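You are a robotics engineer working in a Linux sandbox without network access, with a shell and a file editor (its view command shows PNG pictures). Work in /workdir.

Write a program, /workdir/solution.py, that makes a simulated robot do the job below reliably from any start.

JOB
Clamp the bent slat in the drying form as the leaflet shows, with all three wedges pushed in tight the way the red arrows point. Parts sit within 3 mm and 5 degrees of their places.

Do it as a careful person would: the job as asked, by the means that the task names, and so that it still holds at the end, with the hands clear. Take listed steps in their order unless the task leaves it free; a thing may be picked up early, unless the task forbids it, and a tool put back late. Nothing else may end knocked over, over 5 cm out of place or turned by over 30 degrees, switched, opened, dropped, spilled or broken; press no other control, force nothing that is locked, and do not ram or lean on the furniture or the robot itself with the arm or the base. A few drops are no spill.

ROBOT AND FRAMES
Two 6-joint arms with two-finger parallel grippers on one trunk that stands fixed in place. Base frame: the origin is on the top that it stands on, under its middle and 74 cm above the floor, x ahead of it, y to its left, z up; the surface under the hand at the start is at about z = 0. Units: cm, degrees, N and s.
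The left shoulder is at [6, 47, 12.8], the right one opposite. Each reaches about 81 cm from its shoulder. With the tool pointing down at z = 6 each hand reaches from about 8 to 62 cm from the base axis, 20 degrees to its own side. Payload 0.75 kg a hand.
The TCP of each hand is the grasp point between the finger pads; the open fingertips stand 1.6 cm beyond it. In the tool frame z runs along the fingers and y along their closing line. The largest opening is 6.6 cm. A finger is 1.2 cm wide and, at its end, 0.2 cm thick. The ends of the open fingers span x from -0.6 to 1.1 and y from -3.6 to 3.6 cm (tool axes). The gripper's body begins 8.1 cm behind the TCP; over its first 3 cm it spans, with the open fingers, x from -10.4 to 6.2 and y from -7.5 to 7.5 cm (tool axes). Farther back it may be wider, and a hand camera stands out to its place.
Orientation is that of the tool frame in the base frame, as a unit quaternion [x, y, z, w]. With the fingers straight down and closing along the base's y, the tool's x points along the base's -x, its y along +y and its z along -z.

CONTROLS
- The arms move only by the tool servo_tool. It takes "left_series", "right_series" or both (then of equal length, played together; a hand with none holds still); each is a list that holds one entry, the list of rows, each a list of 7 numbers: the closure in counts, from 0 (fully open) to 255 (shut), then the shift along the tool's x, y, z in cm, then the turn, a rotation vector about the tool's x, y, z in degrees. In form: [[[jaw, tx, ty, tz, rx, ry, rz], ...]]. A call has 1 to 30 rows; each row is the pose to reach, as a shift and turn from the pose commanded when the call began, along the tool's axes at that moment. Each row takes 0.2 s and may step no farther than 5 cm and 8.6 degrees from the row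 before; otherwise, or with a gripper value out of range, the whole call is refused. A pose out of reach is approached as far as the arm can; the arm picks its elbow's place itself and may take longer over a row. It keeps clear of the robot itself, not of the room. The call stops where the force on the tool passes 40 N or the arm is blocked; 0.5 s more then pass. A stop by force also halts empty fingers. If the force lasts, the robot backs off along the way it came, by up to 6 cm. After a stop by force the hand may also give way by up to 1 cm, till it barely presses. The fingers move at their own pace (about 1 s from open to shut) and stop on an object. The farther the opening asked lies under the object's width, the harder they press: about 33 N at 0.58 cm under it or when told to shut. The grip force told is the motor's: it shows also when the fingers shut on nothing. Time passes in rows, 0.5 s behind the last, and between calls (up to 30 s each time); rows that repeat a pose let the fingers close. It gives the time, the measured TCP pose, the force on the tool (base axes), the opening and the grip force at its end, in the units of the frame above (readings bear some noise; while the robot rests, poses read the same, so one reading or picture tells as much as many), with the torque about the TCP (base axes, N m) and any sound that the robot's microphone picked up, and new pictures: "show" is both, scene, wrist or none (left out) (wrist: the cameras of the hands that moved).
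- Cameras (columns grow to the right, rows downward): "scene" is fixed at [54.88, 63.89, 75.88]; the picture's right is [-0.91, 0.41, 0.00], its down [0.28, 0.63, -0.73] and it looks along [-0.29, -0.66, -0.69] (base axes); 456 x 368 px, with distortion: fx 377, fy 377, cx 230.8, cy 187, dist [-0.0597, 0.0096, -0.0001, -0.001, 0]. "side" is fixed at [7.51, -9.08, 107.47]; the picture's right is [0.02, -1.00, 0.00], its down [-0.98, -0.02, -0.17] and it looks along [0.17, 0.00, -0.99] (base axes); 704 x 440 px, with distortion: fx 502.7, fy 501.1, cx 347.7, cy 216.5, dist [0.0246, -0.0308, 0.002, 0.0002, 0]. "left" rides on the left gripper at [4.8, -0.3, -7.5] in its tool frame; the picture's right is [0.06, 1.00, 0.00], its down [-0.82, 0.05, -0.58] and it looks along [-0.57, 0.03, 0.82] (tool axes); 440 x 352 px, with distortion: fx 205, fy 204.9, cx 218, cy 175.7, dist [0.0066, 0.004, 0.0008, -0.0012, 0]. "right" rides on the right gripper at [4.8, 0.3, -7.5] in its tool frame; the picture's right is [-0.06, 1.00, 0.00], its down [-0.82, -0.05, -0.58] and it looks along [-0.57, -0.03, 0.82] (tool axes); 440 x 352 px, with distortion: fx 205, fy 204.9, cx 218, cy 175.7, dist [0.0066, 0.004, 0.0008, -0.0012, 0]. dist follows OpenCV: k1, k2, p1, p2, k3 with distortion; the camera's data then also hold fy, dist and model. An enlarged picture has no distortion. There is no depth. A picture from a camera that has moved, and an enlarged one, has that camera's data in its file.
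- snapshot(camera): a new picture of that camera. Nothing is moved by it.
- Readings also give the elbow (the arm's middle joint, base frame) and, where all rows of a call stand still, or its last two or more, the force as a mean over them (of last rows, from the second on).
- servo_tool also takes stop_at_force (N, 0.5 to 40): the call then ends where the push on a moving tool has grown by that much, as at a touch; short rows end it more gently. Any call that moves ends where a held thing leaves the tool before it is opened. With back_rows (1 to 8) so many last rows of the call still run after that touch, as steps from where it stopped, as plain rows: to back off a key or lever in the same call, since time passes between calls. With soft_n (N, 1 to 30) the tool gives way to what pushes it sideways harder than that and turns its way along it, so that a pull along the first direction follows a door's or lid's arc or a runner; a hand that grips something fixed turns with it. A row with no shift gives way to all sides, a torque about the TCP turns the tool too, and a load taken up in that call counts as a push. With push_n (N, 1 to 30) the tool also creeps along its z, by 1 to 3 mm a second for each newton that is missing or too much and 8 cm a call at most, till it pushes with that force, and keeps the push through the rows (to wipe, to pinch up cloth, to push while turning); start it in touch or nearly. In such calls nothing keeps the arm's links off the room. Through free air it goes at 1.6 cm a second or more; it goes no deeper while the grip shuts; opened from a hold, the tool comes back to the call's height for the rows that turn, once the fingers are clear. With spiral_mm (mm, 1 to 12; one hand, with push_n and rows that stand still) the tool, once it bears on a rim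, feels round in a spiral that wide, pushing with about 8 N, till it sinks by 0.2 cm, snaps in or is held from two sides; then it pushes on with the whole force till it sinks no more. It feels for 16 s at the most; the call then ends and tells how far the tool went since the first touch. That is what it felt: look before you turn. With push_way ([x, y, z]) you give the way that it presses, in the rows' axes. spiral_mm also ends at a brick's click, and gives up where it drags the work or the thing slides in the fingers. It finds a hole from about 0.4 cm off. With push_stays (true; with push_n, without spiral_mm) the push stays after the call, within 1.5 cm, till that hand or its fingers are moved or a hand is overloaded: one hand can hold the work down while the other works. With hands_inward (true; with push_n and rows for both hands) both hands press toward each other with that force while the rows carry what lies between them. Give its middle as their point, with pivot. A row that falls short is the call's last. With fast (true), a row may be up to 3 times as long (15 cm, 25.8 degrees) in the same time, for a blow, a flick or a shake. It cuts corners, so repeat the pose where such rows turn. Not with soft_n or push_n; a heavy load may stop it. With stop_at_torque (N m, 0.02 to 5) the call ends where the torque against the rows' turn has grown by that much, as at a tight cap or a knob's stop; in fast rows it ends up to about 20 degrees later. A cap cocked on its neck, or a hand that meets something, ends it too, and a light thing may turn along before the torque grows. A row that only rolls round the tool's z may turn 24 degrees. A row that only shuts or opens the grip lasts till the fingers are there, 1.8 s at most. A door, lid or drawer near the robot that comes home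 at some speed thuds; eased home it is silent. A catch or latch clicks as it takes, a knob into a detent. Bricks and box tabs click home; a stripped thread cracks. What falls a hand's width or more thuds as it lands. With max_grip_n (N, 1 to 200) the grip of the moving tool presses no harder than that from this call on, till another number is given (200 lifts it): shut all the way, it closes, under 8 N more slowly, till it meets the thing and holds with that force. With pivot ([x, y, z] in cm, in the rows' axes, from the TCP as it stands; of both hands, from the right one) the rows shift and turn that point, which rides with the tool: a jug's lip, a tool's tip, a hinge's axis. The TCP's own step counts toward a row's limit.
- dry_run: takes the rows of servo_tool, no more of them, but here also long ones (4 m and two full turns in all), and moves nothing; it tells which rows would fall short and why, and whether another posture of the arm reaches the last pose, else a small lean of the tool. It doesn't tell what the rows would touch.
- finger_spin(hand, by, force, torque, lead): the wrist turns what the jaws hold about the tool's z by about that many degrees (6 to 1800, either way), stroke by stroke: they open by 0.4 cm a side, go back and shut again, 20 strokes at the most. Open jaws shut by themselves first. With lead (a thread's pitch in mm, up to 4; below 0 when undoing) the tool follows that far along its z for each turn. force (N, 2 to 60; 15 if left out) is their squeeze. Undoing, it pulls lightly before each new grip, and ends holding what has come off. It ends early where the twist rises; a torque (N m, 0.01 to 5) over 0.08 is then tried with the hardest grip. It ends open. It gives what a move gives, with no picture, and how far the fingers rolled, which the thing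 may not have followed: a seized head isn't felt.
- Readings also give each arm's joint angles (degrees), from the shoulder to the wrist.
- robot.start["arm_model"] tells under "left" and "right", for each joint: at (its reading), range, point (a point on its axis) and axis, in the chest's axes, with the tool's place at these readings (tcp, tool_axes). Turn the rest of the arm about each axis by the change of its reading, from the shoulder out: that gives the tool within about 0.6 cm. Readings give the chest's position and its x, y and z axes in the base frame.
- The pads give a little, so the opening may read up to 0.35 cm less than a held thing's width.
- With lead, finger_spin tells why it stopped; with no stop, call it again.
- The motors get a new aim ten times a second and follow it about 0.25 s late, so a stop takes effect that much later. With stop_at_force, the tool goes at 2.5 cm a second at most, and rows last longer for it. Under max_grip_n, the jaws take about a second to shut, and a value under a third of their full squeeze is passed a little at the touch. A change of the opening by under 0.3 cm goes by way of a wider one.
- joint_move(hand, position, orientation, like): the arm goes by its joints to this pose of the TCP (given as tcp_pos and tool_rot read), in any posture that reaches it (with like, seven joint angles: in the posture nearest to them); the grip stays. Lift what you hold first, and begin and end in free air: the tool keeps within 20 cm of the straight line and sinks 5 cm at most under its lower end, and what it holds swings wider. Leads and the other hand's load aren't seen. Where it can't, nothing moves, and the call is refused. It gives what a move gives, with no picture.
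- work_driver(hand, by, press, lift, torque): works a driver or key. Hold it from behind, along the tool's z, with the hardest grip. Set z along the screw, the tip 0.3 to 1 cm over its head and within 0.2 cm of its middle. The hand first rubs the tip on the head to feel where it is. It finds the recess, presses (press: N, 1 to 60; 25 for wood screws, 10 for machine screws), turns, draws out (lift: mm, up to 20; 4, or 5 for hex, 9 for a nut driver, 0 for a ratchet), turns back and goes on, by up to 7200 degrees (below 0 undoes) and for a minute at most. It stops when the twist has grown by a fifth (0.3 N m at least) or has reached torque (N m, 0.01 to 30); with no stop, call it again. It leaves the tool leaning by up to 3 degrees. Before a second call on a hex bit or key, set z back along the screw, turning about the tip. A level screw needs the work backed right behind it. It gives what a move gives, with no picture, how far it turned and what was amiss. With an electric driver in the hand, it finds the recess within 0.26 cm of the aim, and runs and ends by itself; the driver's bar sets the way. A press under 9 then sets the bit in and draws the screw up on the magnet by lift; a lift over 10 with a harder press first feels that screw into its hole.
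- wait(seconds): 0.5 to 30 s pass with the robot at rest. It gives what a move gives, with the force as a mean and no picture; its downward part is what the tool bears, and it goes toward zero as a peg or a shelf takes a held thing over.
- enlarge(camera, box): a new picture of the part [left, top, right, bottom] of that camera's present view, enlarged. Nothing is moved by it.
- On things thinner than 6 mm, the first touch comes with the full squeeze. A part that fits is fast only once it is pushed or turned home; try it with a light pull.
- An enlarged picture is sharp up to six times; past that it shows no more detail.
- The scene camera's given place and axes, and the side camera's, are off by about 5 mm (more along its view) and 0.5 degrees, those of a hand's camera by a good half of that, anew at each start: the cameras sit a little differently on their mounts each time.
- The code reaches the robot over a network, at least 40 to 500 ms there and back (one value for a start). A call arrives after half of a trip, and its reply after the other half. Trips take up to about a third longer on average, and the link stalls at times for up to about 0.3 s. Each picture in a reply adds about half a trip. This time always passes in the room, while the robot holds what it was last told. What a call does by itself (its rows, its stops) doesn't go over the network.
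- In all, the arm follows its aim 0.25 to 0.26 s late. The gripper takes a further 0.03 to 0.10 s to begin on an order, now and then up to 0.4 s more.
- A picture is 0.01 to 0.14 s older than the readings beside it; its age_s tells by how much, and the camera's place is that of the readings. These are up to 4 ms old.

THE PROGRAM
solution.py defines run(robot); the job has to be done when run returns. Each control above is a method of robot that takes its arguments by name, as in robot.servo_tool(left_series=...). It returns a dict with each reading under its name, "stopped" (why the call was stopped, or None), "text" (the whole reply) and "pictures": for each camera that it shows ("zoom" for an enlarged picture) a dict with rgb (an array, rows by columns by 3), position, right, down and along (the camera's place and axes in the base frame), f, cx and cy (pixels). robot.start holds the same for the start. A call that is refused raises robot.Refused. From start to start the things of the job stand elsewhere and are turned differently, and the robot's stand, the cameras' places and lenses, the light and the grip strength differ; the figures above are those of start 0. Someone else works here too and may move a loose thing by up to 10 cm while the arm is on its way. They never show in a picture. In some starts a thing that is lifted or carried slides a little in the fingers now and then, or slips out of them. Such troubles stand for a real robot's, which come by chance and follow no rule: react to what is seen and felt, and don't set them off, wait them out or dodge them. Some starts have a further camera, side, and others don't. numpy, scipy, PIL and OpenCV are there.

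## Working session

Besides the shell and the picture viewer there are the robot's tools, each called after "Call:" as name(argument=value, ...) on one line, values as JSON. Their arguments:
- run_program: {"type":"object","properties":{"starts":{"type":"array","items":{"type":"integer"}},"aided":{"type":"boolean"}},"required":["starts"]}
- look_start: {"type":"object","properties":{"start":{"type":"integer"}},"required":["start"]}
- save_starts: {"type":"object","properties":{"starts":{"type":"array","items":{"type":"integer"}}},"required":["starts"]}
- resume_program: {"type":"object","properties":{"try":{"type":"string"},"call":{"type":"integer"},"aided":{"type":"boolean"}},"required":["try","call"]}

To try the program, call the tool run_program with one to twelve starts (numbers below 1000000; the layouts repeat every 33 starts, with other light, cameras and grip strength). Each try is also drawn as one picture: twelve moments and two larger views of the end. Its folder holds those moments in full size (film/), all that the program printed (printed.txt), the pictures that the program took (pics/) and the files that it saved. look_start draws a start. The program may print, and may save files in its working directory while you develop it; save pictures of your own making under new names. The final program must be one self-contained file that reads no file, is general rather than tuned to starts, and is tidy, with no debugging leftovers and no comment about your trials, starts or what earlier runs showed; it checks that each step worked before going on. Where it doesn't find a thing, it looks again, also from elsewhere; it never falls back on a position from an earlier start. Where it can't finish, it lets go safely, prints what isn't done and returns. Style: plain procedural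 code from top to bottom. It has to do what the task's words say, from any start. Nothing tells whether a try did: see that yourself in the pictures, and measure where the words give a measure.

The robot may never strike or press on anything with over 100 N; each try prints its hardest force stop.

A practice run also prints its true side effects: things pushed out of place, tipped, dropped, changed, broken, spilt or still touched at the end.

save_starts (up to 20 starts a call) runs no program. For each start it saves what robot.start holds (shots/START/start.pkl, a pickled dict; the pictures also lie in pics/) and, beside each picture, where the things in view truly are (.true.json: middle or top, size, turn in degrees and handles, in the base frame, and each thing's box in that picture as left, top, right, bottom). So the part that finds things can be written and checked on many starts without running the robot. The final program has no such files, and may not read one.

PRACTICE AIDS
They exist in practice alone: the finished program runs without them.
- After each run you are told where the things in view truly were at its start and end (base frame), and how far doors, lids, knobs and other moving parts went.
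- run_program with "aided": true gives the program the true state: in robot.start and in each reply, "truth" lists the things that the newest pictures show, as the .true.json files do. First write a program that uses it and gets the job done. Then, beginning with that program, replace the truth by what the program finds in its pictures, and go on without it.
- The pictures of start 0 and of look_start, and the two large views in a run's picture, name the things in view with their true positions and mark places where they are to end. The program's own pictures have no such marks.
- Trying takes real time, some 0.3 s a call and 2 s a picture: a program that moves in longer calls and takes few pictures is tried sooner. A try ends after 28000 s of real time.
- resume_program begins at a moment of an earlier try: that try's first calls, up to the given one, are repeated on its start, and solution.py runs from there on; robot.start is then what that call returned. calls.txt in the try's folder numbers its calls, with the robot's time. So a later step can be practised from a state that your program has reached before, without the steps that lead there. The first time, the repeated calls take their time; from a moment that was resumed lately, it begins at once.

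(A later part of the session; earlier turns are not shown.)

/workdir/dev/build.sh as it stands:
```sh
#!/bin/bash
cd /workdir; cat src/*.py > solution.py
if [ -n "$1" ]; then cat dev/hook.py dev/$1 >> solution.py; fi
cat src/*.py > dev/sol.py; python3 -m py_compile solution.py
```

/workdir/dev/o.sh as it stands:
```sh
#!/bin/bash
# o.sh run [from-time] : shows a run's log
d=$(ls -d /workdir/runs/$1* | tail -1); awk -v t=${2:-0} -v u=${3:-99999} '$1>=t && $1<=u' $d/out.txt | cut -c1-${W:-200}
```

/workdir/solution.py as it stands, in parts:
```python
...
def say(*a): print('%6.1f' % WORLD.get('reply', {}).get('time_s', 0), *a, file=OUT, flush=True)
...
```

```bash
cd /workdir && grep -h "opened" runs/071_*/out.txt | cut -c1-120 | awk '$NF>2.5' | head -70; dev/o.sh 071_start1039 150 560 | grep -v "form v\|settle" | cut -c1-190 | head -90
```

```text
 325.4     opened right 2.27>3.04 mean F [0.36, 1.0, 2.03] tips z 3.17
 381.9     opened right 2.26>3.05 mean F [-1.07, -1.56, 1.1] tips z 3.66
 432.4     opened right 2.26>3.07 mean F [0.32, 0.04, 1.9] tips z 3.54
 483.6     opened right 2.16>2.85 mean F [0.07, -0.59, -0.4] tips z 3.31
 624.2     opened right 2.04>2.76 mean F [1.7, 2.31, 0.11] tips z 3.20
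 763.3     opened right 2.13>2.86 mean F [1.58, 1.18, -2.78] tips z 3.56
 284.6     opened right 2.24>3.06 mean F [0.53, 1.98, 1.83] tips z 3.18
 332.2     opened right 2.26>3.16 mean F [0.33, 0.24, 1.89] tips z 3.48
 379.2     opened right 2.25>3.06 mean F [0.25, 0.36, 1.91] tips z 3.71
 435.6     opened right 2.09>2.83 mean F [-1.14, -3.0, -0.86] tips z 3.31
 578.9     opened right 2.07>2.76 mean F [0.29, 1.16, -1.71] tips z 3.23
 707.3     opened right 2.11>2.80 mean F [0.57, 0.06, -0.44] tips z 3.34
 579.9     opened right 2.25>3.14 mean F [-0.16, -0.28, 1.04] tips z 3.46
 637.5     opened right 2.26>3.14 mean F [-1.19, -1.87, 0.48] tips z 3.45
 827.3     opened right 2.25>3.18 mean F [0.33, 1.04, 1.29] tips z 3.48
 894.6     opened right 2.08>2.76 mean F [-1.38, -1.7, -0.31] tips z 3.19
1005.5     opened right 2.11>2.81 mean F [-1.14, -1.72, -1.11] tips z 3.24
1161.5     opened right 2.07>2.77 mean F [-0.43, -0.51, -1.83] tips z 3.33
 309.7     opened right 2.24>3.17 mean F [-0.46, -2.94, 0.57] tips z 3.37
 365.7     opened right 2.23>3.12 mean F [-0.14, -0.91, 1.23] tips z 3.29
 463.3     opened right 2.24>3.17 mean F [0.71, 0.11, -3.95] tips z 4.29
 527.5     opened right 2.09>2.82 mean F [-1.74, -4.69, -1.29] tips z 3.46
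 674.8     opened right 2.14>2.85 mean F [0.21, 0.32, -0.2] tips z 3.48
 852.5     opened right 2.15>2.86 mean F [-0.66, -1.02, -2.03] tips z 3.40
 323.4     opened right 2.26>3.15 mean F [-1.07, -1.81, 1.2] tips z 3.41
 384.2     opened right 2.25>3.13 mean F [0.3, 0.96, 2.26] tips z 3.50
 437.1     opened right 2.26>3.17 mean F [-1.2, -1.98, 0.36] tips z 3.11
 500.5     opened right 2.12>2.82 mean F [1.45, 2.19, -0.89] tips z 3.48
 673.5     opened right 2.11>2.78 mean F [-1.55, -3.39, -1.17] tips z 3.62
 783.0     opened right 2.09>2.79 mean F [1.22, 1.99, -0.98] tips z 3.23
 354.4     opened right 2.27>3.16 mean F [0.94, 1.85, 2.09] tips z 3.15
 410.6     opened right 2.25>3.15 mean F [0.49, 0.73, 2.31] tips z 3.68
 460.0     opened right 2.27>3.13 mean F [1.07, 0.92, 2.05] tips z 3.56
 516.5     opened right 2.09>2.76 mean F [-2.31, -4.17, -1.22] tips z 3.14
 663.4     opened right 2.08>2.73 mean F [-2.41, -0.91, -1.47] tips z 3.16
 899.2     opened right 2.17>2.88 mean F [0.42, -0.07, 0.11] tips z 3.26
 152.1    lies slat True v[24] share 0.92 n 135  change [ 0.19  0.14  0.01 -0.09  0.32  0.93]
 152.1  ERROR slat None [-4.11  0.14  0.01 -0.09  0.32  0.93]
 152.1  push slat right [ 29.32 -11.     5.29] yaw -179.2 tilt 25.0 length 4.11
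 157.3    lies slat True v[25] share 0.99 n 197  change [-0.01 -0.06  0.14  0.08  0.28 -0.02]
 157.3  still there True
 171.4     feel right beyond 0 left [0.01 0.05 0.06] F [-0.5, 0.5, 2.0]
 192.4  PUSHED slat from 0.00 to 4.41 went 3.920
 192.4   creep 0.20>0.02 0.20>-0.01 0.20>0.03 0.20>-0.01
 197.7    lies slat True v[26] share 0.89 n 137  change [-0.03  0.11  0.06 -0.03  0.4  -0.15]
 197.7  ERROR slat None [-0.03  0.11  0.06 -0.03  0.4  -0.15]
 197.7 STEP block None
 197.7   plan block [26.27 29.55  1.52] cost 4.2 left 8 True cpu 0.4
 197.7  PICK block left [25.43 29.82  2.23] yaw -18.4 tilt 20.5 -> [ 30.08 -10.22   4.84] yaw -89.2 tilt 21.0
 213.3    lies block True v[27] share 0.97 n 94  change [-0.03  0.47 -0.13 -0.04 -0.02 -0.78]
 217.9    lies block True v[28] share 0.96 n 95  change [ 0.   -0.55 -0.14 -0.01  0.09  1.17]
 226.4     feel left beyond 0 left [ 0.08 -0.1   0.08] F [0.6, -0.6, 3.0]
 231.5  pick block True opening 1.93
 235.1     send left {} moved [ 0.13 -0.12  9.74] F [2.3, -3.3, 1.4] stopped in row 11 (left hand): the held thing left the tool; the commanded pose is now the measured one []
 235.1 PRINT trouble: the left arm was stopped on its way: stopped in row 11 (left hand): the held thing left the tool; the commanded pose is now the measured one
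 235.1  let go left [-0.  0.  0. -0.  0.  0.] F [2.3, -3.3, 1.4]
 253.5   search block [29, 30] ['[24.79 27.04  0.77] yaw -22.2 tilt 89.9 t0.44'] cpu 2.7
 253.5 STEP slat None
 266.7    lies slat True v[31] share 0.90 n 138  change [-0.03  0.12  0.06 -0.04  0.44 -0.14]
 266.7  ERROR slat None [-0.03  0.12  0.06 -0.04  0.44 -0.14]
 266.7 STEP block None
 266.7   plan block [24.79 27.04  0.77] cost inf None None True cpu 0.3
 266.7   plan block [24.79 27.04  0.77] cost 5.4 left 12 False cpu 1.7
 266.7  PICK block left [25.13 26.86  1.49] yaw 152.9 tilt 1.0 -> [29.97 24.68  2.12] yaw -30.0 tilt 52.0
 277.2    lies block True v[32] share 1.00 n 82  change [-0.03  0.28  0.11  0.32  0.09 -0.06]
 281.7    lies block True v[33] share 0.99 n 81  change [-0.02  0.16  0.01 -0.04  0.08 -0.12]
 296.7     feel left beyond 0 left [-0.04 -0.02  0.03] F [-0.7, 1.4, 11.3]
 300.6  pick block True opening 2.93
 311.1    in hand v[34] share 0.89 n 47 change [-0.04  0.01 -0.04  1.32 -2.01  0.06] opening 2.93
 320.7     feel left beyond 0.25 left [ 0.13 -0.08  0.13] F [-0.9, 1.8, 9.6]
 320.7  let go left [ 0.08 -0.16  0.11 -0.15  0.24  0.46] F [-0.9, 1.8, 9.6]
 322.5     opened left 2.93>3.70 mean F [-2.91, 3.05, 16.93] tips z -1.14
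 329.7   plan block [30.   24.    1.39] cost 4.9 left 8 True cpu 0.4
 329.7  PICK block left [29.23 24.45  2.09] yaw -30.0 tilt 21.0 -> [ 30.08 -10.22   4.84] yaw -89.2 tilt 21.0
 349.1    lies block False v[35] share 0.56 n 58 ['0.49', '0.48'] change [ 0. -0.  0.  0.  0.  0.]
 361.7   search block [36, 37] ['[30.88 25.22  1.32] yaw 59.8 tilt 0.4 t0.74'] cpu 0.4
 361.7  pick block False opening 6.63
 361.7   plan block [30.88 25.22  1.32] cost 5.3 left 55 True cpu 0.4
 361.7  PICK block left [30.71 25.33  2.28] yaw 150.0 tilt 20.8 -> [ 30.09 -10.91   5.1 ] yaw 90.8 tilt 21.0
 368.7    lies block True v[38] share 0.97 n 104  change [ 0.1  -0.04 -0.09 -0.03  0.07 -0.03]
 373.1    lies block True v[39] share 0.97 n 104  change [ 0.01 -0.12 -0.03 -0.08  0.04  0.06]
 379.3     feel left beyond 0 left [ 0.1   0.   -0.02] F [1.6, -0.3, 3.6]
 383.3 PRINT trouble: the block isn't in the fingers as it should be
 383.3  let go left [-0.  0.  0. -0. -0.  0.] F [0.9, -0.9, -3.1]
 403.8   search block [40, 41] ['[31.36 26.57  1.34] yaw 64.8 tilt 0.1 t0.69'] cpu 0.4
 403.8 STEP slat None
 415.1    lies slat True v[42] share 0.91 n 138  change [-0.03  0.12  0.06 -0.05  0.37 -0.12]
 415.1  ERROR slat None [-0.03  0.12  0.06 -0.05  0.37 -0.12]
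 415.1 STEP block None
 415.1   plan block [31.36 26.57  1.34] cost 4.9 left 8 True cpu 0.4
 415.1  PICK block left [30.55 26.95  2.04] yaw -25.3 tilt 20.9 -> [ 30.08 -10.22   4.84] yaw -89.2 tilt 21.0
 430.3    lies block True v[43] share 0.99 n 91  change [-0.08 -0.1  -0.09 -0.   -0.01  0.18]
 434.8    lies block True v[44] share 1.00 n 88  change [-0.01  0.04 -0.03  0.09  0.04  0.09]
 441.2     feel left beyond 0 left [-0.05 -0.    0.17] F [0.6, -0.6, 2.8]
 445.2  pick block True opening 1.92
 460.9    in hand v[45] share 0.98 n 48 change [-0.48  0.11  1.15  1.4  -0.56  0.42] opening 1.92
 475.4     feel left beyond 0.25 left [ 0.03 -0.06  0.21] F [0.5, -1.5, 1.9]
 475.4  let go left [-0.   -0.01  0.25 -0.33  0.09  0.31] F [0.5, -1.5, 1.9]
 476.9     opened left 1.92>2.73 mean F [0.06, -0.02, 1.37] tips z 2.32
 490.0    lies block True v[46] share 0.91 n 128  change [ 0.   -0.24 -0.   -0.17 -0.01  0.3 ]
 490.0  ERROR block None [-3.1  -0.24 -0.   -0.17 -0.01  0.3 ]
 490.0  push block right [ 28.35 -11.38   5.27] yaw -179.2 tilt 25.0 length 3.10
 495.4    lies block True v[47] share 0.93 n 131  change [ 0.07 -0.02 -0.09  0.05 -0.73  0.01]
 495.4  still there True
 505.4     feel right beyond 0 left [0.07 0.11 0.03] F [-0.5, 1.4, 2.4]
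 523.7  PUSHED block from 0.00 to 3.40 went 2.880
 523.7   creep 0.20>0.16 0.20>0.01 0.20>-0.01 0.20>0.01
 529.0    lies block True v[48] share 1.00 n 155  change [-0.12 -0.13 -0.04 -0.02 -0.24  0.18]
 529.0  ERROR block None [-0.12 -0.13 -0.04 -0.02 -0.24  0.18]
 529.0 STEP dog 0
 529.0   plan dog [ 21.26 -50.22   3.77] cost 1.8 right 3 True cpu 0.3
 529.0   plan dog [ 49.72 -31.44   3.59] cost 0.9 right 1 True cpu 0.4
 529.0   plan dog [ 34.43 -32.1    1.21] cost inf None None True cpu 0.3
 529.0  PICK dog right [ 49.72 -31.27   6.28] yaw -95.0 tilt 11.9 -> [30.9   0.46  7.13] yaw -119.2 tilt 12.0
 536.7    lies dog True v[50] share 0.97 n 83  change [ 0.03 -0.09  0.05  0.17 -0.04 -0.14]
 541.8    lies dog True v[52] share 0.98 n 86  change [-0.03  0.02  0.01  0.11 -0.02  0.28]
 550.1     feel right beyond 0 left [-0.01  0.03 -0.04] F [1.6, 0.3, 1.9]
 554.0  pick dog True opening 2.25
 558.9    in hand v[54] share 1.00 n 59 change [-0.03 -0.08 -0.07 -0.07  0.99 -0.34] opening 2.25
```

View /workdir/runs/071_start1039/film.png

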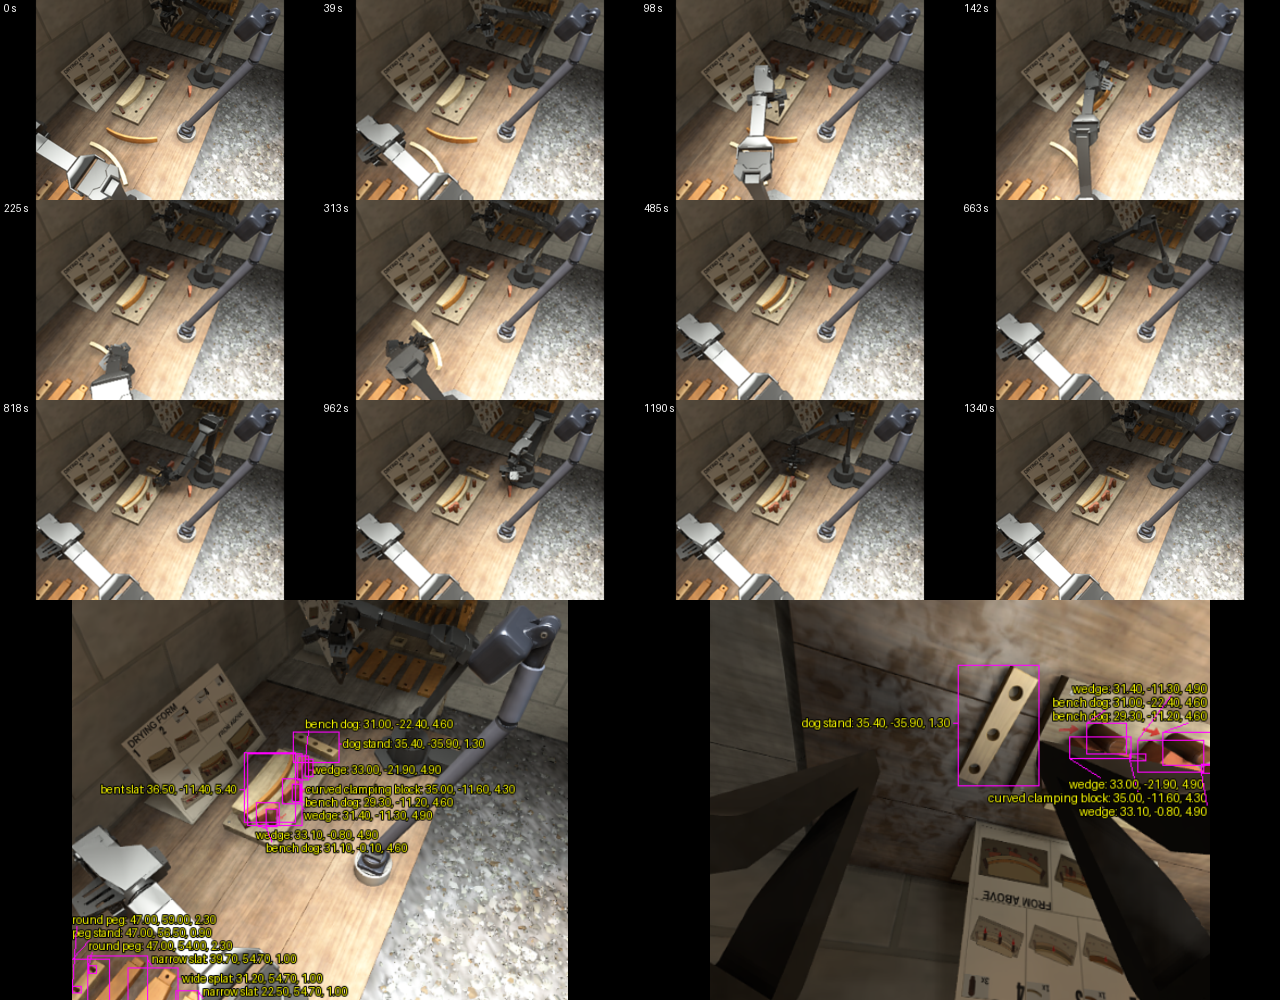

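```bash
cd /workdir && dev/build.sh && awk 'length>120' solution.py | head; grep -c "say(\|wrapped\|truth" solution.py; cp solution.py solution_final_f.py; cp -r src src_ctx13b; md5sum solution.py; diff solution_final_e.py solution.py
```

```text
0
bc1bee9298900f26215e8d7a038f0f91  solution.py
2119c2119,2122
<     """Lowers a wedge beside its dog and slides its thin end in between dog and block."""
---
>     """Lowers a wedge beside its dog and slides its thin end in between dog and block.
> 
>     Before the fingers open they ease up till their tips pass over the block.
>     """
2128a2132,2133
>     tips_height = apply(tool_for(hand, goal), finger_points(0))[:, 2].min() - goal[2, 3] + WEDGE_HEIGHT / 2
>     move(hand, above(tool_pose(hand), np.clip(BLOCK_HEIGHT + 0.3 - tips_height, 0.1, 0.6)), 0.5, False)
```

Call:
run_program(starts=[145,146,147,148,149,150,151,152,153,154,155,156])

```text
start 145: the program ran to its end; ended at 912 s after 610 calls; force stops 0; side effects: none; picture: runs/072_start145/film.png
truly, at the start (base frame, cm): bent slat middle [18.9, 3.2, 2.6], turned -93.0 degrees; curved clamping block middle [31.8, 34.6, 1.5], turned -177.0 degrees; bench dog middle [47.8, -25.4, 3.8], turned 175.0 degrees; wedge middle [10.7, -25.8, 2.1], turned -136.0 degrees; bench dog middle [19.1, -14.7, 3.8], turned -177.0 degrees; wedge middle [30.8, -38.8, 2.1], turned 131.0 degrees; bench dog middle [14.0, -35.5, 3.8], turned 119.0 degrees; wedge middle [52.7, -31.1, 2.1], turned 80.0 degrees; dog stand middle [35.0, -25.0, 1.3], turned -90.0 degrees; wide splat middle [31.2, 64.7, 1.0], turned -1.0 degrees; narrow slat middle [22.5, 64.7, 1.0], turned 2.0 degrees; narrow slat middle [39.7, 64.7, 1.0], turned -3.0 degrees; round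 peg middle [47.0, 64.0, 2.3], turned -90.0 degrees; peg stand middle [47.0, 66.5, 0.9], turned -90.0 degrees; round peg middle [47.0, 69.0, 2.3], turned -90.0 degrees
truly, at the end (base frame, cm): bent slat middle [36.5, -1.3, 5.4], turned -90.0 degrees; curved clamping block middle [35.0, -1.6, 4.3], turned -90.0 degrees; bench dog middle [31.1, 10.0, 4.6], turned 145.0 degrees; wedge middle [31.4, -1.3, 4.9], turned -96.0 degrees; bench dog middle [29.3, -1.2, 4.6], turned -77.0 degrees; wedge middle [33.1, 9.2, 4.9], turned -114.0 degrees; bench dog middle [30.9, -12.4, 4.6], turned -124.0 degrees; wedge middle [33.0, -11.8, 4.9], turned -78.0 degrees; dog stand middle [35.0, -25.0, 1.3], turned -90.0 degrees; wide splat middle [31.2, 64.7, 1.0], turned -1.0 degrees; narrow slat middle [22.5, 64.7, 1.0], turned 2.0 degrees; narrow slat middle [39.7, 64.7, 1.0], turned -3.0 degrees; round peg middle [47.0, 64.0, 2.3], turned -90.0 degrees; peg stand middle [47.0, 66.5, 0.9], turned -90.0 degrees; round peg middle [47.0, 69.0, 2.3], turned -90.0 degrees
the slat is clamped

start 146: the program ran to its end; ended at 999 s after 646 calls; force stops 0; side effects: none; picture: runs/072_start146/film.png
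truly, at the start (base frame, cm): bent slat middle [28.9, 15.8, 2.6], turned 173.0 degrees; curved clamping block middle [31.2, 33.9, 1.5], turned -32.0 degrees; bench dog middle [12.9, -22.7, 3.8], turned -29.0 degrees; wedge middle [32.7, -40.1, 2.1], turned 14.0 degrees; bench dog middle [39.3, -38.1, 3.8], turned -102.0 degrees; wedge middle [1.9, -15.7, 2.1], turned 48.0 degrees; bench dog middle [14.2, -11.8, 3.8], turned 121.0 degrees; wedge middle [10.9, -31.8, 2.1], turned 33.0 degrees; round peg middle [42.0, 59.0, 2.3], turned -90.0 degrees; narrow slat middle [34.7, 59.7, 1.0], turned -3.0 degrees; peg stand middle [42.0, 61.5, 0.9], turned -90.0 degrees; round peg middle [42.0, 64.0, 2.3], turned -90.0 degrees; dog stand middle [30.0, -30.0, 1.3], turned -90.0 degrees; wide splat middle [26.2, 59.7, 1.0], turned -1.0 degrees; narrow slat middle [17.5, 59.7, 1.0], turned 2.0 degrees; leaflet middle [54.8, -16.7, 13.3], turned -84.0 degrees
truly, at the end (base frame, cm): bent slat middle [31.5, -6.5, 5.4], turned -90.0 degrees; curved clamping block middle [30.0, -6.3, 4.3], turned -90.0 degrees; bench dog middle [26.1, 4.9, 4.6], turned 101.0 degrees; wedge middle [28.0, -16.9, 4.9], turned -78.0 degrees; bench dog middle [24.3, -6.2, 4.6], turned 135.0 degrees; wedge middle [28.1, 4.2, 4.9], turned -114.0 degrees; bench dog middle [26.0, -17.4, 4.6], turned 172.0 degrees; wedge middle [26.4, -6.3, 4.9], turned -96.0 degrees; dog stand middle [30.0, -30.0, 1.3], turned -90.0 degrees; wide splat middle [26.2, 59.7, 1.0], turned -1.0 degrees; narrow slat middle [34.7, 59.7, 1.0], turned -3.0 degrees; round peg middle [42.0, 59.0, 2.3], turned -90.0 degrees; narrow slat middle [17.5, 59.7, 1.0], turned 2.0 degrees; peg stand middle [42.0, 61.5, 0.9], turned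 -90.0 degrees; round peg middle [42.0, 64.0, 2.3], turned -90.0 degrees; leaflet middle [54.8, -16.7, 13.3], turned -84.0 degrees
trouble: the slat isn't seen at its place
the slat is clamped

start 147: the program ran to its end; ended at 753 s after 600 calls; force stops 0; side effects: none; picture: runs/072_start147/film.png
truly, at the start (base frame, cm): bent slat middle [43.9, 13.6, 2.6], turned -67.0 degrees; curved clamping block middle [29.5, 34.8, 1.5], turned 179.0 degrees; bench dog middle [39.5, -45.6, 3.8], turned -143.0 degrees; wedge middle [22.5, -27.4, 2.1], turned -157.0 degrees; bench dog middle [28.5, -46.0, 3.8], turned -24.0 degrees; wedge middle [48.0, -25.1, 2.1], turned 110.0 degrees; bench dog middle [47.5, -14.7, 3.8], turned 138.0 degrees; wedge middle [30.7, -53.1, 2.1], turned -43.0 degrees; round peg middle [47.0, 54.0, 2.3], turned -90.0 degrees; narrow slat middle [39.7, 54.7, 1.0], turned -3.0 degrees; dog stand middle [35.0, -35.0, 1.3], turned -90.0 degrees; round peg middle [47.0, 59.0, 2.3], turned -90.0 degrees; wide splat middle [31.2, 54.7, 1.0], turned -1.0 degrees; peg stand middle [47.0, 56.5, 0.9], turned -90.0 degrees; narrow slat middle [22.5, 54.7, 1.0], turned 2.0 degrees
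truly, at the end (base frame, cm): bent slat middle [36.5, -11.7, 5.4], turned -90.0 degrees; curved clamping block middle [35.0, -11.7, 4.3], turned -90.0 degrees; bench dog middle [29.3, -11.2, 4.6], turned 90.0 degrees; wedge middle [33.1, -0.8, 4.9], turned -113.0 degrees; bench dog middle [31.1, -0.1, 4.6], turned -76.0 degrees; wedge middle [33.0, -21.9, 4.9], turned -78.0 degrees; bench dog middle [31.0, -22.5, 4.6], turned 105.0 degrees; wedge middle [31.4, -11.3, 4.9], turned -95.0 degrees; dog stand middle [35.0, -35.0, 1.3], turned -90.0 degrees; wide splat middle [31.2, 54.7, 1.0], turned -1.0 degrees; narrow slat middle [22.5, 54.7, 1.0], turned 2.0 degrees; narrow slat middle [39.7, 54.7, 1.0], turned -3.0 degrees; peg stand middle [47.0, 56.5, 0.9], turned -90.0 degrees
the slat is clamped

start 148: the program ran to its end; ended at 938 s after 701 calls; force stops 0; side effects: none; picture: runs/072_start148/film.png
truly, at the start (base frame, cm): bent slat middle [25.4, 15.2, 2.6], turned -166.0 degrees; curved clamping block middle [27.7, 30.8, 1.5], turned -19.0 degrees; bench dog middle [20.9, -50.5, 3.8], turned 88.0 degrees; wedge middle [55.4, -39.3, 2.1], turned 2.0 degrees; bench dog middle [34.3, -32.5, 1.2], turned 84.0 degrees; wedge middle [30.5, -46.2, 2.1], turned -97.0 degrees; bench dog middle [49.6, -32.0, 3.8], turned 41.0 degrees; wedge middle [9.2, -29.0, 2.1], turned -68.0 degrees; round peg middle [47.0, 54.0, 2.3], turned -90.0 degrees; narrow slat middle [39.7, 54.7, 1.0], turned -3.0 degrees; wide splat middle [31.2, 54.7, 1.0], turned -1.0 degrees; peg stand middle [47.0, 56.5, 0.9], turned -90.0 degrees; round peg middle [47.0, 59.0, 2.3], turned -90.0 degrees; narrow slat middle [22.5, 54.7, 1.0], turned 2.0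 degrees; dog stand middle [35.4, -35.9, 1.3], turned -98.0 degrees
truly, at the end (base frame, cm): bent slat middle [36.5, -11.3, 5.4], turned -90.0 degrees; curved clamping block middle [35.0, -11.5, 4.3], turned -90.0 degrees; bench dog middle [29.3, -11.2, 4.6], turned 142.0 degrees; wedge middle [33.0, -21.9, 4.9], turned -78.0 degrees; bench dog middle [31.0, -22.4, 4.6], turned 153.0 degrees; wedge middle [33.1, -0.8, 4.9], turned -114.0 degrees; bench dog middle [31.1, -0.1, 4.6], turned 10.0 degrees; wedge middle [31.4, -11.2, 4.9], turned -96.0 degrees; dog stand middle [35.4, -35.9, 1.3], turned -98.0 degrees; wide splat middle [31.2, 54.7, 1.0], turned -1.0 degrees; narrow slat middle [22.5, 54.7, 1.0], turned 2.0 degrees; narrow slat middle [39.7, 54.7, 1.0], turned -3.0 degrees; round peg middle [47.0, 54.0, 2.3], turned -90.0 degrees; peg stand middle [47.0, 56.5, 0.9], turned -90.0 degrees; round peg middle [47.0, 59.0, 2.3], turned -90.0 degrees
the slat is clamped

start 149: the program ran to its end; ended at 1081 s after 612 calls; force stops 0; side effects: none; picture: runs/072_start149/film.png
truly, at the start (base frame, cm): bent slat middle [30.4, 24.6, 2.6], turned 10.0 degrees; curved clamping block middle [40.2, 41.7, 1.5], turned -178.0 degrees; bench dog middle [19.9, -9.6, 3.8], turned 14.0 degrees; wedge middle [21.1, -39.5, 2.1], turned -84.0 degrees; bench dog middle [48.3, -31.1, 3.8], turned 36.0 degrees; wedge middle [57.0, -32.9, 2.1], turned -31.0 degrees; bench dog middle [38.7, -35.1, 3.8], turned -75.0 degrees; wedge middle [27.3, -37.2, 2.1], turned 64.0 degrees; dog stand middle [35.0, -25.0, 1.3], turned -90.0 degrees; leaflet middle [59.7, 3.8, 13.3], turned -95.0 degrees
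truly, at the end (base frame, cm): bent slat middle [36.5, -1.6, 5.4], turned -90.0 degrees; curved clamping block middle [35.0, -1.7, 4.3], turned -90.0 degrees; bench dog middle [31.1, 9.9, 4.6], turned 102.0 degrees; wedge middle [33.0, -11.9, 4.9], turned -77.0 degrees; bench dog middle [31.0, -12.5, 4.6], turned -57.0 degrees; wedge middle [31.4, -1.3, 4.9], turned -95.0 degrees; bench dog middle [29.3, -1.2, 4.6], turned -167.0 degrees; wedge middle [33.1, 9.2, 4.9], turned -113.0 degrees; dog stand middle [35.0, -25.0, 1.3], turned -90.0 degrees; wide splat middle [31.2, 64.7, 1.0], turned -1.0 degrees; narrow slat middle [22.5, 64.7, 1.0], turned 2.0 degrees; narrow slat middle [39.7, 64.7, 1.0], turned -3.0 degrees; peg stand middle [47.0, 66.5, 0.9], turned -90.0 degrees
the slat is clamped

start 150: the program ran to its end; ended at 862 s after 652 calls; force stops 0; side effects: none; picture: runs/072_start150/film.png
truly, at the start (base frame, cm): bent slat middle [33.6, 18.9, 2.6], turned -168.0 degrees; curved clamping block middle [42.9, 36.3, 1.5], turned -176.0 degrees; bench dog middle [32.0, -42.7, 3.8], turned -153.0 degrees; wedge middle [8.9, -23.7, 2.1], turned -80.0 degrees; bench dog middle [49.4, -38.6, 3.8], turned -152.0 degrees; wedge middle [20.0, -15.4, 2.1], turned 38.0 degrees; bench dog middle [46.2, -31.7, 3.8], turned 108.0 degrees; wedge middle [51.3, -29.3, 2.1], turned 86.0 degrees; dog stand middle [35.0, -25.0, 1.3], turned -90.0 degrees; round peg middle [47.0, 64.0, 2.3], turned -90.0 degrees; narrow slat middle [39.7, 64.7, 1.0], turned -3.0 degrees; wide splat middle [31.2, 64.7, 1.0], turned -1.0 degrees; peg stand middle [47.0, 66.5, 0.9], turned -90.0 degrees; round peg middle [47.0, 69.0, 2.3], turned -90.0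 degrees; narrow slat middle [22.5, 64.7, 1.0], turned 2.0 degrees
truly, at the end (base frame, cm): bent slat middle [36.5, -1.6, 5.4], turned -90.0 degrees; curved clamping block middle [35.0, -1.6, 4.3], turned -90.0 degrees; bench dog middle [31.1, 9.9, 4.6], turned -168.0 degrees; wedge middle [33.1, 9.2, 4.9], turned -114.0 degrees; bench dog middle [31.0, -12.4, 4.6], turned 123.0 degrees; wedge middle [31.4, -1.3, 4.9], turned -96.0 degrees; bench dog middle [29.3, -1.2, 4.6], turned 56.0 degrees; wedge middle [33.0, -11.8, 4.9], turned -78.0 degrees; dog stand middle [35.0, -25.0, 1.3], turned -90.0 degrees; wide splat middle [31.2, 64.7, 1.0], turned -1.0 degrees; narrow slat middle [22.5, 64.7, 1.0], turned 2.0 degrees; narrow slat middle [39.7, 64.7, 1.0], turned -3.0 degrees; round peg middle [47.0, 64.0, 2.3], turned -90.0 degrees; peg stand middle [47.0, 66.5, 0.9], turned -90.0 degrees; round peg middle [47.0, 69.0, 2.3], turned -90.0 degrees
the slat is clamped

start 151: the program ran to its end; ended at 923 s after 557 calls; force stops 0; side effects: none; picture: runs/072_start151/film.png
truly, at the start (base frame, cm): bent slat middle [25.5, 25.5, 2.6], turned -180.0 degrees; curved clamping block middle [50.9, 42.6, 1.5], turned -22.0 degrees; bench dog middle [46.7, -37.4, 3.8], turned 8.0 degrees; wedge middle [42.5, -41.4, 2.1], turned -90.0 degrees; bench dog middle [47.6, 1.7, 3.8], turned -172.0 degrees; wedge middle [25.1, -42.1, 2.1], turned 165.0 degrees; bench dog middle [52.9, -30.7, 3.8], turned 70.0 degrees; wedge middle [18.1, -27.4, 2.1], turned 32.0 degrees; dog stand middle [35.0, -25.0, 1.3], turned -90.0 degrees; leaflet middle [62.7, -1.5, 13.3], turned -90.0 degrees
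truly, at the end (base frame, cm): bent slat middle [36.5, -1.6, 5.4], turned -90.0 degrees; curved clamping block middle [35.0, -1.3, 4.3], turned -90.0 degrees; bench dog middle [29.3, -1.2, 4.6], turned -60.0 degrees; wedge middle [33.1, 9.2, 4.9], turned -114.0 degrees; bench dog middle [31.1, 9.9, 4.6], turned -136.0 degrees; wedge middle [31.4, -1.3, 4.9], turned -96.0 degrees; bench dog middle [30.9, -12.4, 4.6], turned 33.0 degrees; wedge middle [33.0, -11.8, 4.9], turned -78.0 degrees; dog stand middle [35.0, -25.0, 1.3], turned -90.0 degrees; wide splat middle [31.2, 64.7, 1.0], turned -1.0 degrees; narrow slat middle [22.5, 64.7, 1.0], turned 2.0 degrees; narrow slat middle [39.7, 64.7, 1.0], turned -3.0 degrees; peg stand middle [47.0, 66.5, 0.9], turned -90.0 degrees
the slat is clamped

start 152: the program ran to its end; ended at 1134 s after 743 calls; force stops 0; side effects: none; picture: runs/072_start152/film.png
truly, at the start (base frame, cm): bent slat middle [24.1, 18.9, 2.6], turned -171.0 degrees; curved clamping block middle [40.3, 33.4, 1.5], turned -6.0 degrees; bench dog middle [14.3, 8.3, 1.2], turned -110.0 degrees; wedge middle [31.6, -42.4, 2.1], turned -29.0 degrees; bench dog middle [19.8, 4.8, 1.2], turned 96.0 degrees; wedge middle [17.8, -8.6, 2.1], turned 89.0 degrees; bench dog middle [30.5, -22.3, 3.3], turned -38.0 degrees; wedge middle [55.0, -35.8, 2.1], turned 138.0 degrees; dog stand middle [35.0, -25.0, 1.3], turned -90.0 degrees; leaflet middle [56.4, -3.7, 13.3], turned -93.0 degrees
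truly, at the end (base frame, cm): bent slat middle [36.5, -1.4, 5.4], turned -90.0 degrees; curved clamping block middle [35.0, -1.6, 4.3], turned -90.0 degrees; bench dog middle [31.1, 9.9, 4.6], turned 102.0 degrees; wedge middle [31.4, -1.3, 4.9], turned -95.0 degrees; bench dog middle [29.3, -1.2, 4.6], turned -78.0 degrees; wedge middle [33.1, 9.2, 4.9], turned -114.0 degrees; bench dog middle [31.0, -12.4, 4.6], turned 38.0 degrees; wedge middle [33.0, -11.9, 4.9], turned -78.0 degrees; dog stand middle [35.0, -25.1, 1.3], turned -90.0 degrees; wide splat middle [31.2, 64.7, 1.0], turned -1.0 degrees; narrow slat middle [22.5, 64.7, 1.0], turned 2.0 degrees; narrow slat middle [39.7, 64.7, 1.0], turned -3.0 degrees; peg stand middle [47.0, 66.5, 0.9], turned -90.0 degrees
trouble: no dog is found
the slat is clamped

start 153: the program ran to its end; ended at 989 s after 677 calls; force stops 0; side effects: none; picture: runs/072_start153/film.png
truly, at the start (base frame, cm): bent slat middle [23.4, 26.3, 2.6], turned -165.0 degrees; curved clamping block middle [34.9, 37.0, 1.5], turned -179.0 degrees; bench dog middle [39.4, -14.4, 3.8], turned -161.0 degrees; wedge middle [32.3, -44.1, 2.1], turned 55.0 degrees; bench dog middle [8.8, -8.0, 3.8], turned -73.0 degrees; wedge middle [3.3, -19.4, 2.1], turned 109.0 degrees; bench dog middle [18.4, -40.9, 3.8], turned 117.0 degrees; wedge middle [37.8, -33.6, 2.1], turned 113.0 degrees; leaflet middle [52.7, -1.5, 13.3], turned -90.0 degrees; dog stand middle [25.0, -25.0, 1.3], turned -90.0 degrees
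truly, at the end (base frame, cm): bent slat middle [26.5, -1.5, 5.4], turned -90.0 degrees; curved clamping block middle [25.0, -1.4, 4.3], turned -90.0 degrees; bench dog middle [21.1, 9.9, 4.6], turned -172.0 degrees; wedge middle [23.1, 9.2, 4.9], turned -114.0 degrees; bench dog middle [21.0, -12.4, 4.6], turned 122.0 degrees; wedge middle [23.0, -11.8, 4.9], turned -78.0 degrees; bench dog middle [19.3, -1.2, 4.6], turned -70.0 degrees; wedge middle [21.4, -1.3, 4.9], turned -96.0 degrees; dog stand middle [25.0, -25.0, 1.3], turned -90.0 degrees; round peg middle [37.0, 64.0, 2.3], turned -90.0 degrees; narrow slat middle [29.7, 64.7, 1.0], turned -3.0 degrees; wide splat middle [21.2, 64.7, 1.0], turned -1.0 degrees; peg stand middle [37.0, 66.5, 0.9], turned -90.0 degrees; round peg middle [37.0, 69.0, 2.3], turned -90.0 degrees; narrow slat middle [12.5, 64.7, 1.0], turned 2.0 degrees
the slat is clamped

start 154: the program ran to its end; ended at 1060 s after 600 calls; force stops 0; side effects: none; picture: runs/072_start154/film.png
truly, at the start (base frame, cm): bent slat middle [48.7, 5.8, 2.6], turned -93.0 degrees; curved clamping block middle [43.4, 31.5, 1.5], turned -9.0 degrees; bench dog middle [43.4, -32.3, 3.8], turned -90.0 degrees; wedge middle [11.4, -14.7, 2.1], turned 140.0 degrees; bench dog middle [33.4, -37.4, 3.8], turned 53.0 degrees; wedge middle [55.5, -36.3, 2.1], turned 162.0 degrees; bench dog middle [15.5, -22.0, 3.8], turned -1.0 degrees; wedge middle [18.3, -40.7, 2.1], turned 93.0 degrees; round peg middle [47.0, 64.0, 2.3], turned -90.0 degrees; narrow slat middle [39.7, 64.7, 1.0], turned -3.0 degrees; wide splat middle [31.2, 64.7, 1.0], turned -1.0 degrees; peg stand middle [47.0, 66.5, 0.9], turned -90.0 degrees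; round peg middle [47.0, 69.0, 2.3], turned -90.0 degrees; narrow slat middle [22.5, 64.7, 1.0], turned 2.0 degrees; dog stand middle [35.0, -25.0, 1.3], turned -90.0 degrees
truly, at the end (base frame, cm): bent slat middle [36.5, -1.7, 5.4], turned -90.0 degrees; curved clamping block middle [35.0, -1.5, 4.3], turned -90.0 degrees; bench dog middle [29.3, -1.3, 4.6], turned 171.0 degrees; wedge middle [31.4, -1.4, 4.9], turned -96.0 degrees; bench dog middle [31.0, -12.5, 4.6], turned -29.0 degrees; wedge middle [33.1, 9.2, 4.9], turned -114.0 degrees; bench dog middle [31.1, 10.0, 4.6], turned 100.0 degrees; wedge middle [33.0, -11.9, 4.9], turned -78.0 degrees; dog stand middle [35.0, -25.0, 1.3], turned -90.0 degrees; wide splat middle [31.2, 64.7, 1.0], turned -1.0 degrees; narrow slat middle [22.5, 64.7, 1.0], turned 2.0 degrees; narrow slat middle [39.7, 64.7, 1.0], turned -3.0 degrees; round peg middle [47.0, 64.0, 2.3], turned -90.0 degrees; peg stand middle [47.0, 66.5, 0.9], turned -90.0 degrees; round peg middle [47.0, 69.0, 2.3], turned -90.0 degrees
the slat is clamped

start 155: the program ran to its end; ended at 910 s after 700 calls; force stops 0; side effects: none; picture: runs/072_start155/film.png
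truly, at the start (base frame, cm): bent slat middle [33.0, 15.2, 2.6], turned -176.0 degrees; curved clamping block middle [26.0, 33.3, 1.5], turned 28.0 degrees; bench dog middle [47.2, -29.4, 3.8], turned -149.0 degrees; wedge middle [35.4, -52.2, 2.1], turned -85.0 degrees; bench dog middle [20.8, -4.6, 3.8], turned -140.0 degrees; wedge middle [7.8, -29.4, 2.1], turned 156.0 degrees; bench dog middle [43.1, -43.9, 3.8], turned 44.0 degrees; wedge middle [12.3, -21.7, 2.1], turned -72.0 degrees; dog stand middle [35.0, -35.0, 1.3], turned -90.0 degrees; leaflet middle [61.2, -10.0, 13.3], turned -90.0 degrees
truly, at the end (base frame, cm): bent slat middle [36.5, -11.4, 5.4], turned -90.0 degrees; curved clamping block middle [35.0, -11.4, 4.3], turned -90.0 degrees; bench dog middle [29.3, -11.2, 4.6], turned 102.0 degrees; wedge middle [33.1, -0.7, 4.9], turned -113.0 degrees; bench dog middle [31.0, -22.4, 4.6], turned 149.0 degrees; wedge middle [33.0, -21.8, 4.9], turned -78.0 degrees; bench dog middle [31.1, -0.1, 4.6], turned -1.0 degrees; wedge middle [31.4, -11.3, 4.9], turned -96.0 degrees; dog stand middle [35.0, -35.0, 1.3], turned -90.0 degrees; wide splat middle [31.2, 54.7, 1.0], turned -1.0 degrees; narrow slat middle [22.5, 54.7, 1.0], turned 2.0 degrees; narrow slat middle [39.7, 54.7, 1.0], turned -3.0 degrees; peg stand middle [47.0, 56.5, 0.9], turned -90.0 degrees
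trouble: the slat isn't seen at its place
the slat is clamped

start 156: the program ran to its end; ended at 918 s after 685 calls; force stops 0; side effects: none; picture: runs/072_start156/film.png
truly, at the start (base frame, cm): bent slat middle [33.9, 21.5, 2.6], turned -178.0 degrees; curved clamping block middle [36.9, 42.3, 1.5], turned -171.0 degrees; bench dog middle [41.4, -21.0, 3.8], turned -153.0 degrees; wedge middle [30.8, -40.7, 2.1], turned 12.0 degrees; bench dog middle [18.8, -11.0, 3.8], turned -155.0 degrees; wedge middle [23.1, -36.3, 2.1], turned -106.0 degrees; bench dog middle [38.4, -42.7, 3.8], turned -88.0 degrees; wedge middle [16.8, -22.2, 2.1], turned -46.0 degrees; dog stand middle [35.0, -25.0, 1.3], turned -90.0 degrees; round peg middle [47.0, 64.0, 2.3], turned -90.0 degrees; narrow slat middle [39.7, 64.7, 1.0], turned -3.0 degrees; wide splat middle [31.2, 64.7, 1.0], turned -1.0 degrees; peg stand middle [47.0, 66.5, 0.9], turned -90.0 degrees; round peg middle [47.0, 69.0, 2.3], turned -90.0 degrees; narrow slat middle [22.5, 64.7, 1.0], turned 2.0 degrees
truly, at the end (base frame, cm): bent slat middle [36.5, -1.4, 5.4], turned -90.0 degrees; curved clamping block middle [35.0, -1.5, 4.3], turned -90.0 degrees; bench dog middle [31.0, -12.5, 4.6], turned -100.0 degrees; wedge middle [33.0, -11.9, 4.9], turned -78.0 degrees; bench dog middle [31.1, 9.9, 4.6], turned -75.0 degrees; wedge middle [31.4, -1.2, 4.9], turned -96.0 degrees; bench dog middle [29.3, -1.2, 4.6], turned -113.0 degrees; wedge middle [33.1, 9.2, 4.9], turned -115.0 degrees; dog stand middle [35.0, -25.0, 1.3], turned -90.0 degrees; wide splat middle [31.2, 64.7, 1.0], turned -1.0 degrees; narrow slat middle [22.5, 64.7, 1.0], turned 2.0 degrees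; narrow slat middle [39.7, 64.7, 1.0], turned -3.0 degrees; round peg middle [47.0, 64.0, 2.3], turned -90.0 degrees; peg stand middle [47.0, 66.5, 0.9], turned -90.0 degrees; round peg middle [47.0, 69.0, 2.3], turned -90.0 degrees
the slat is clamped
```

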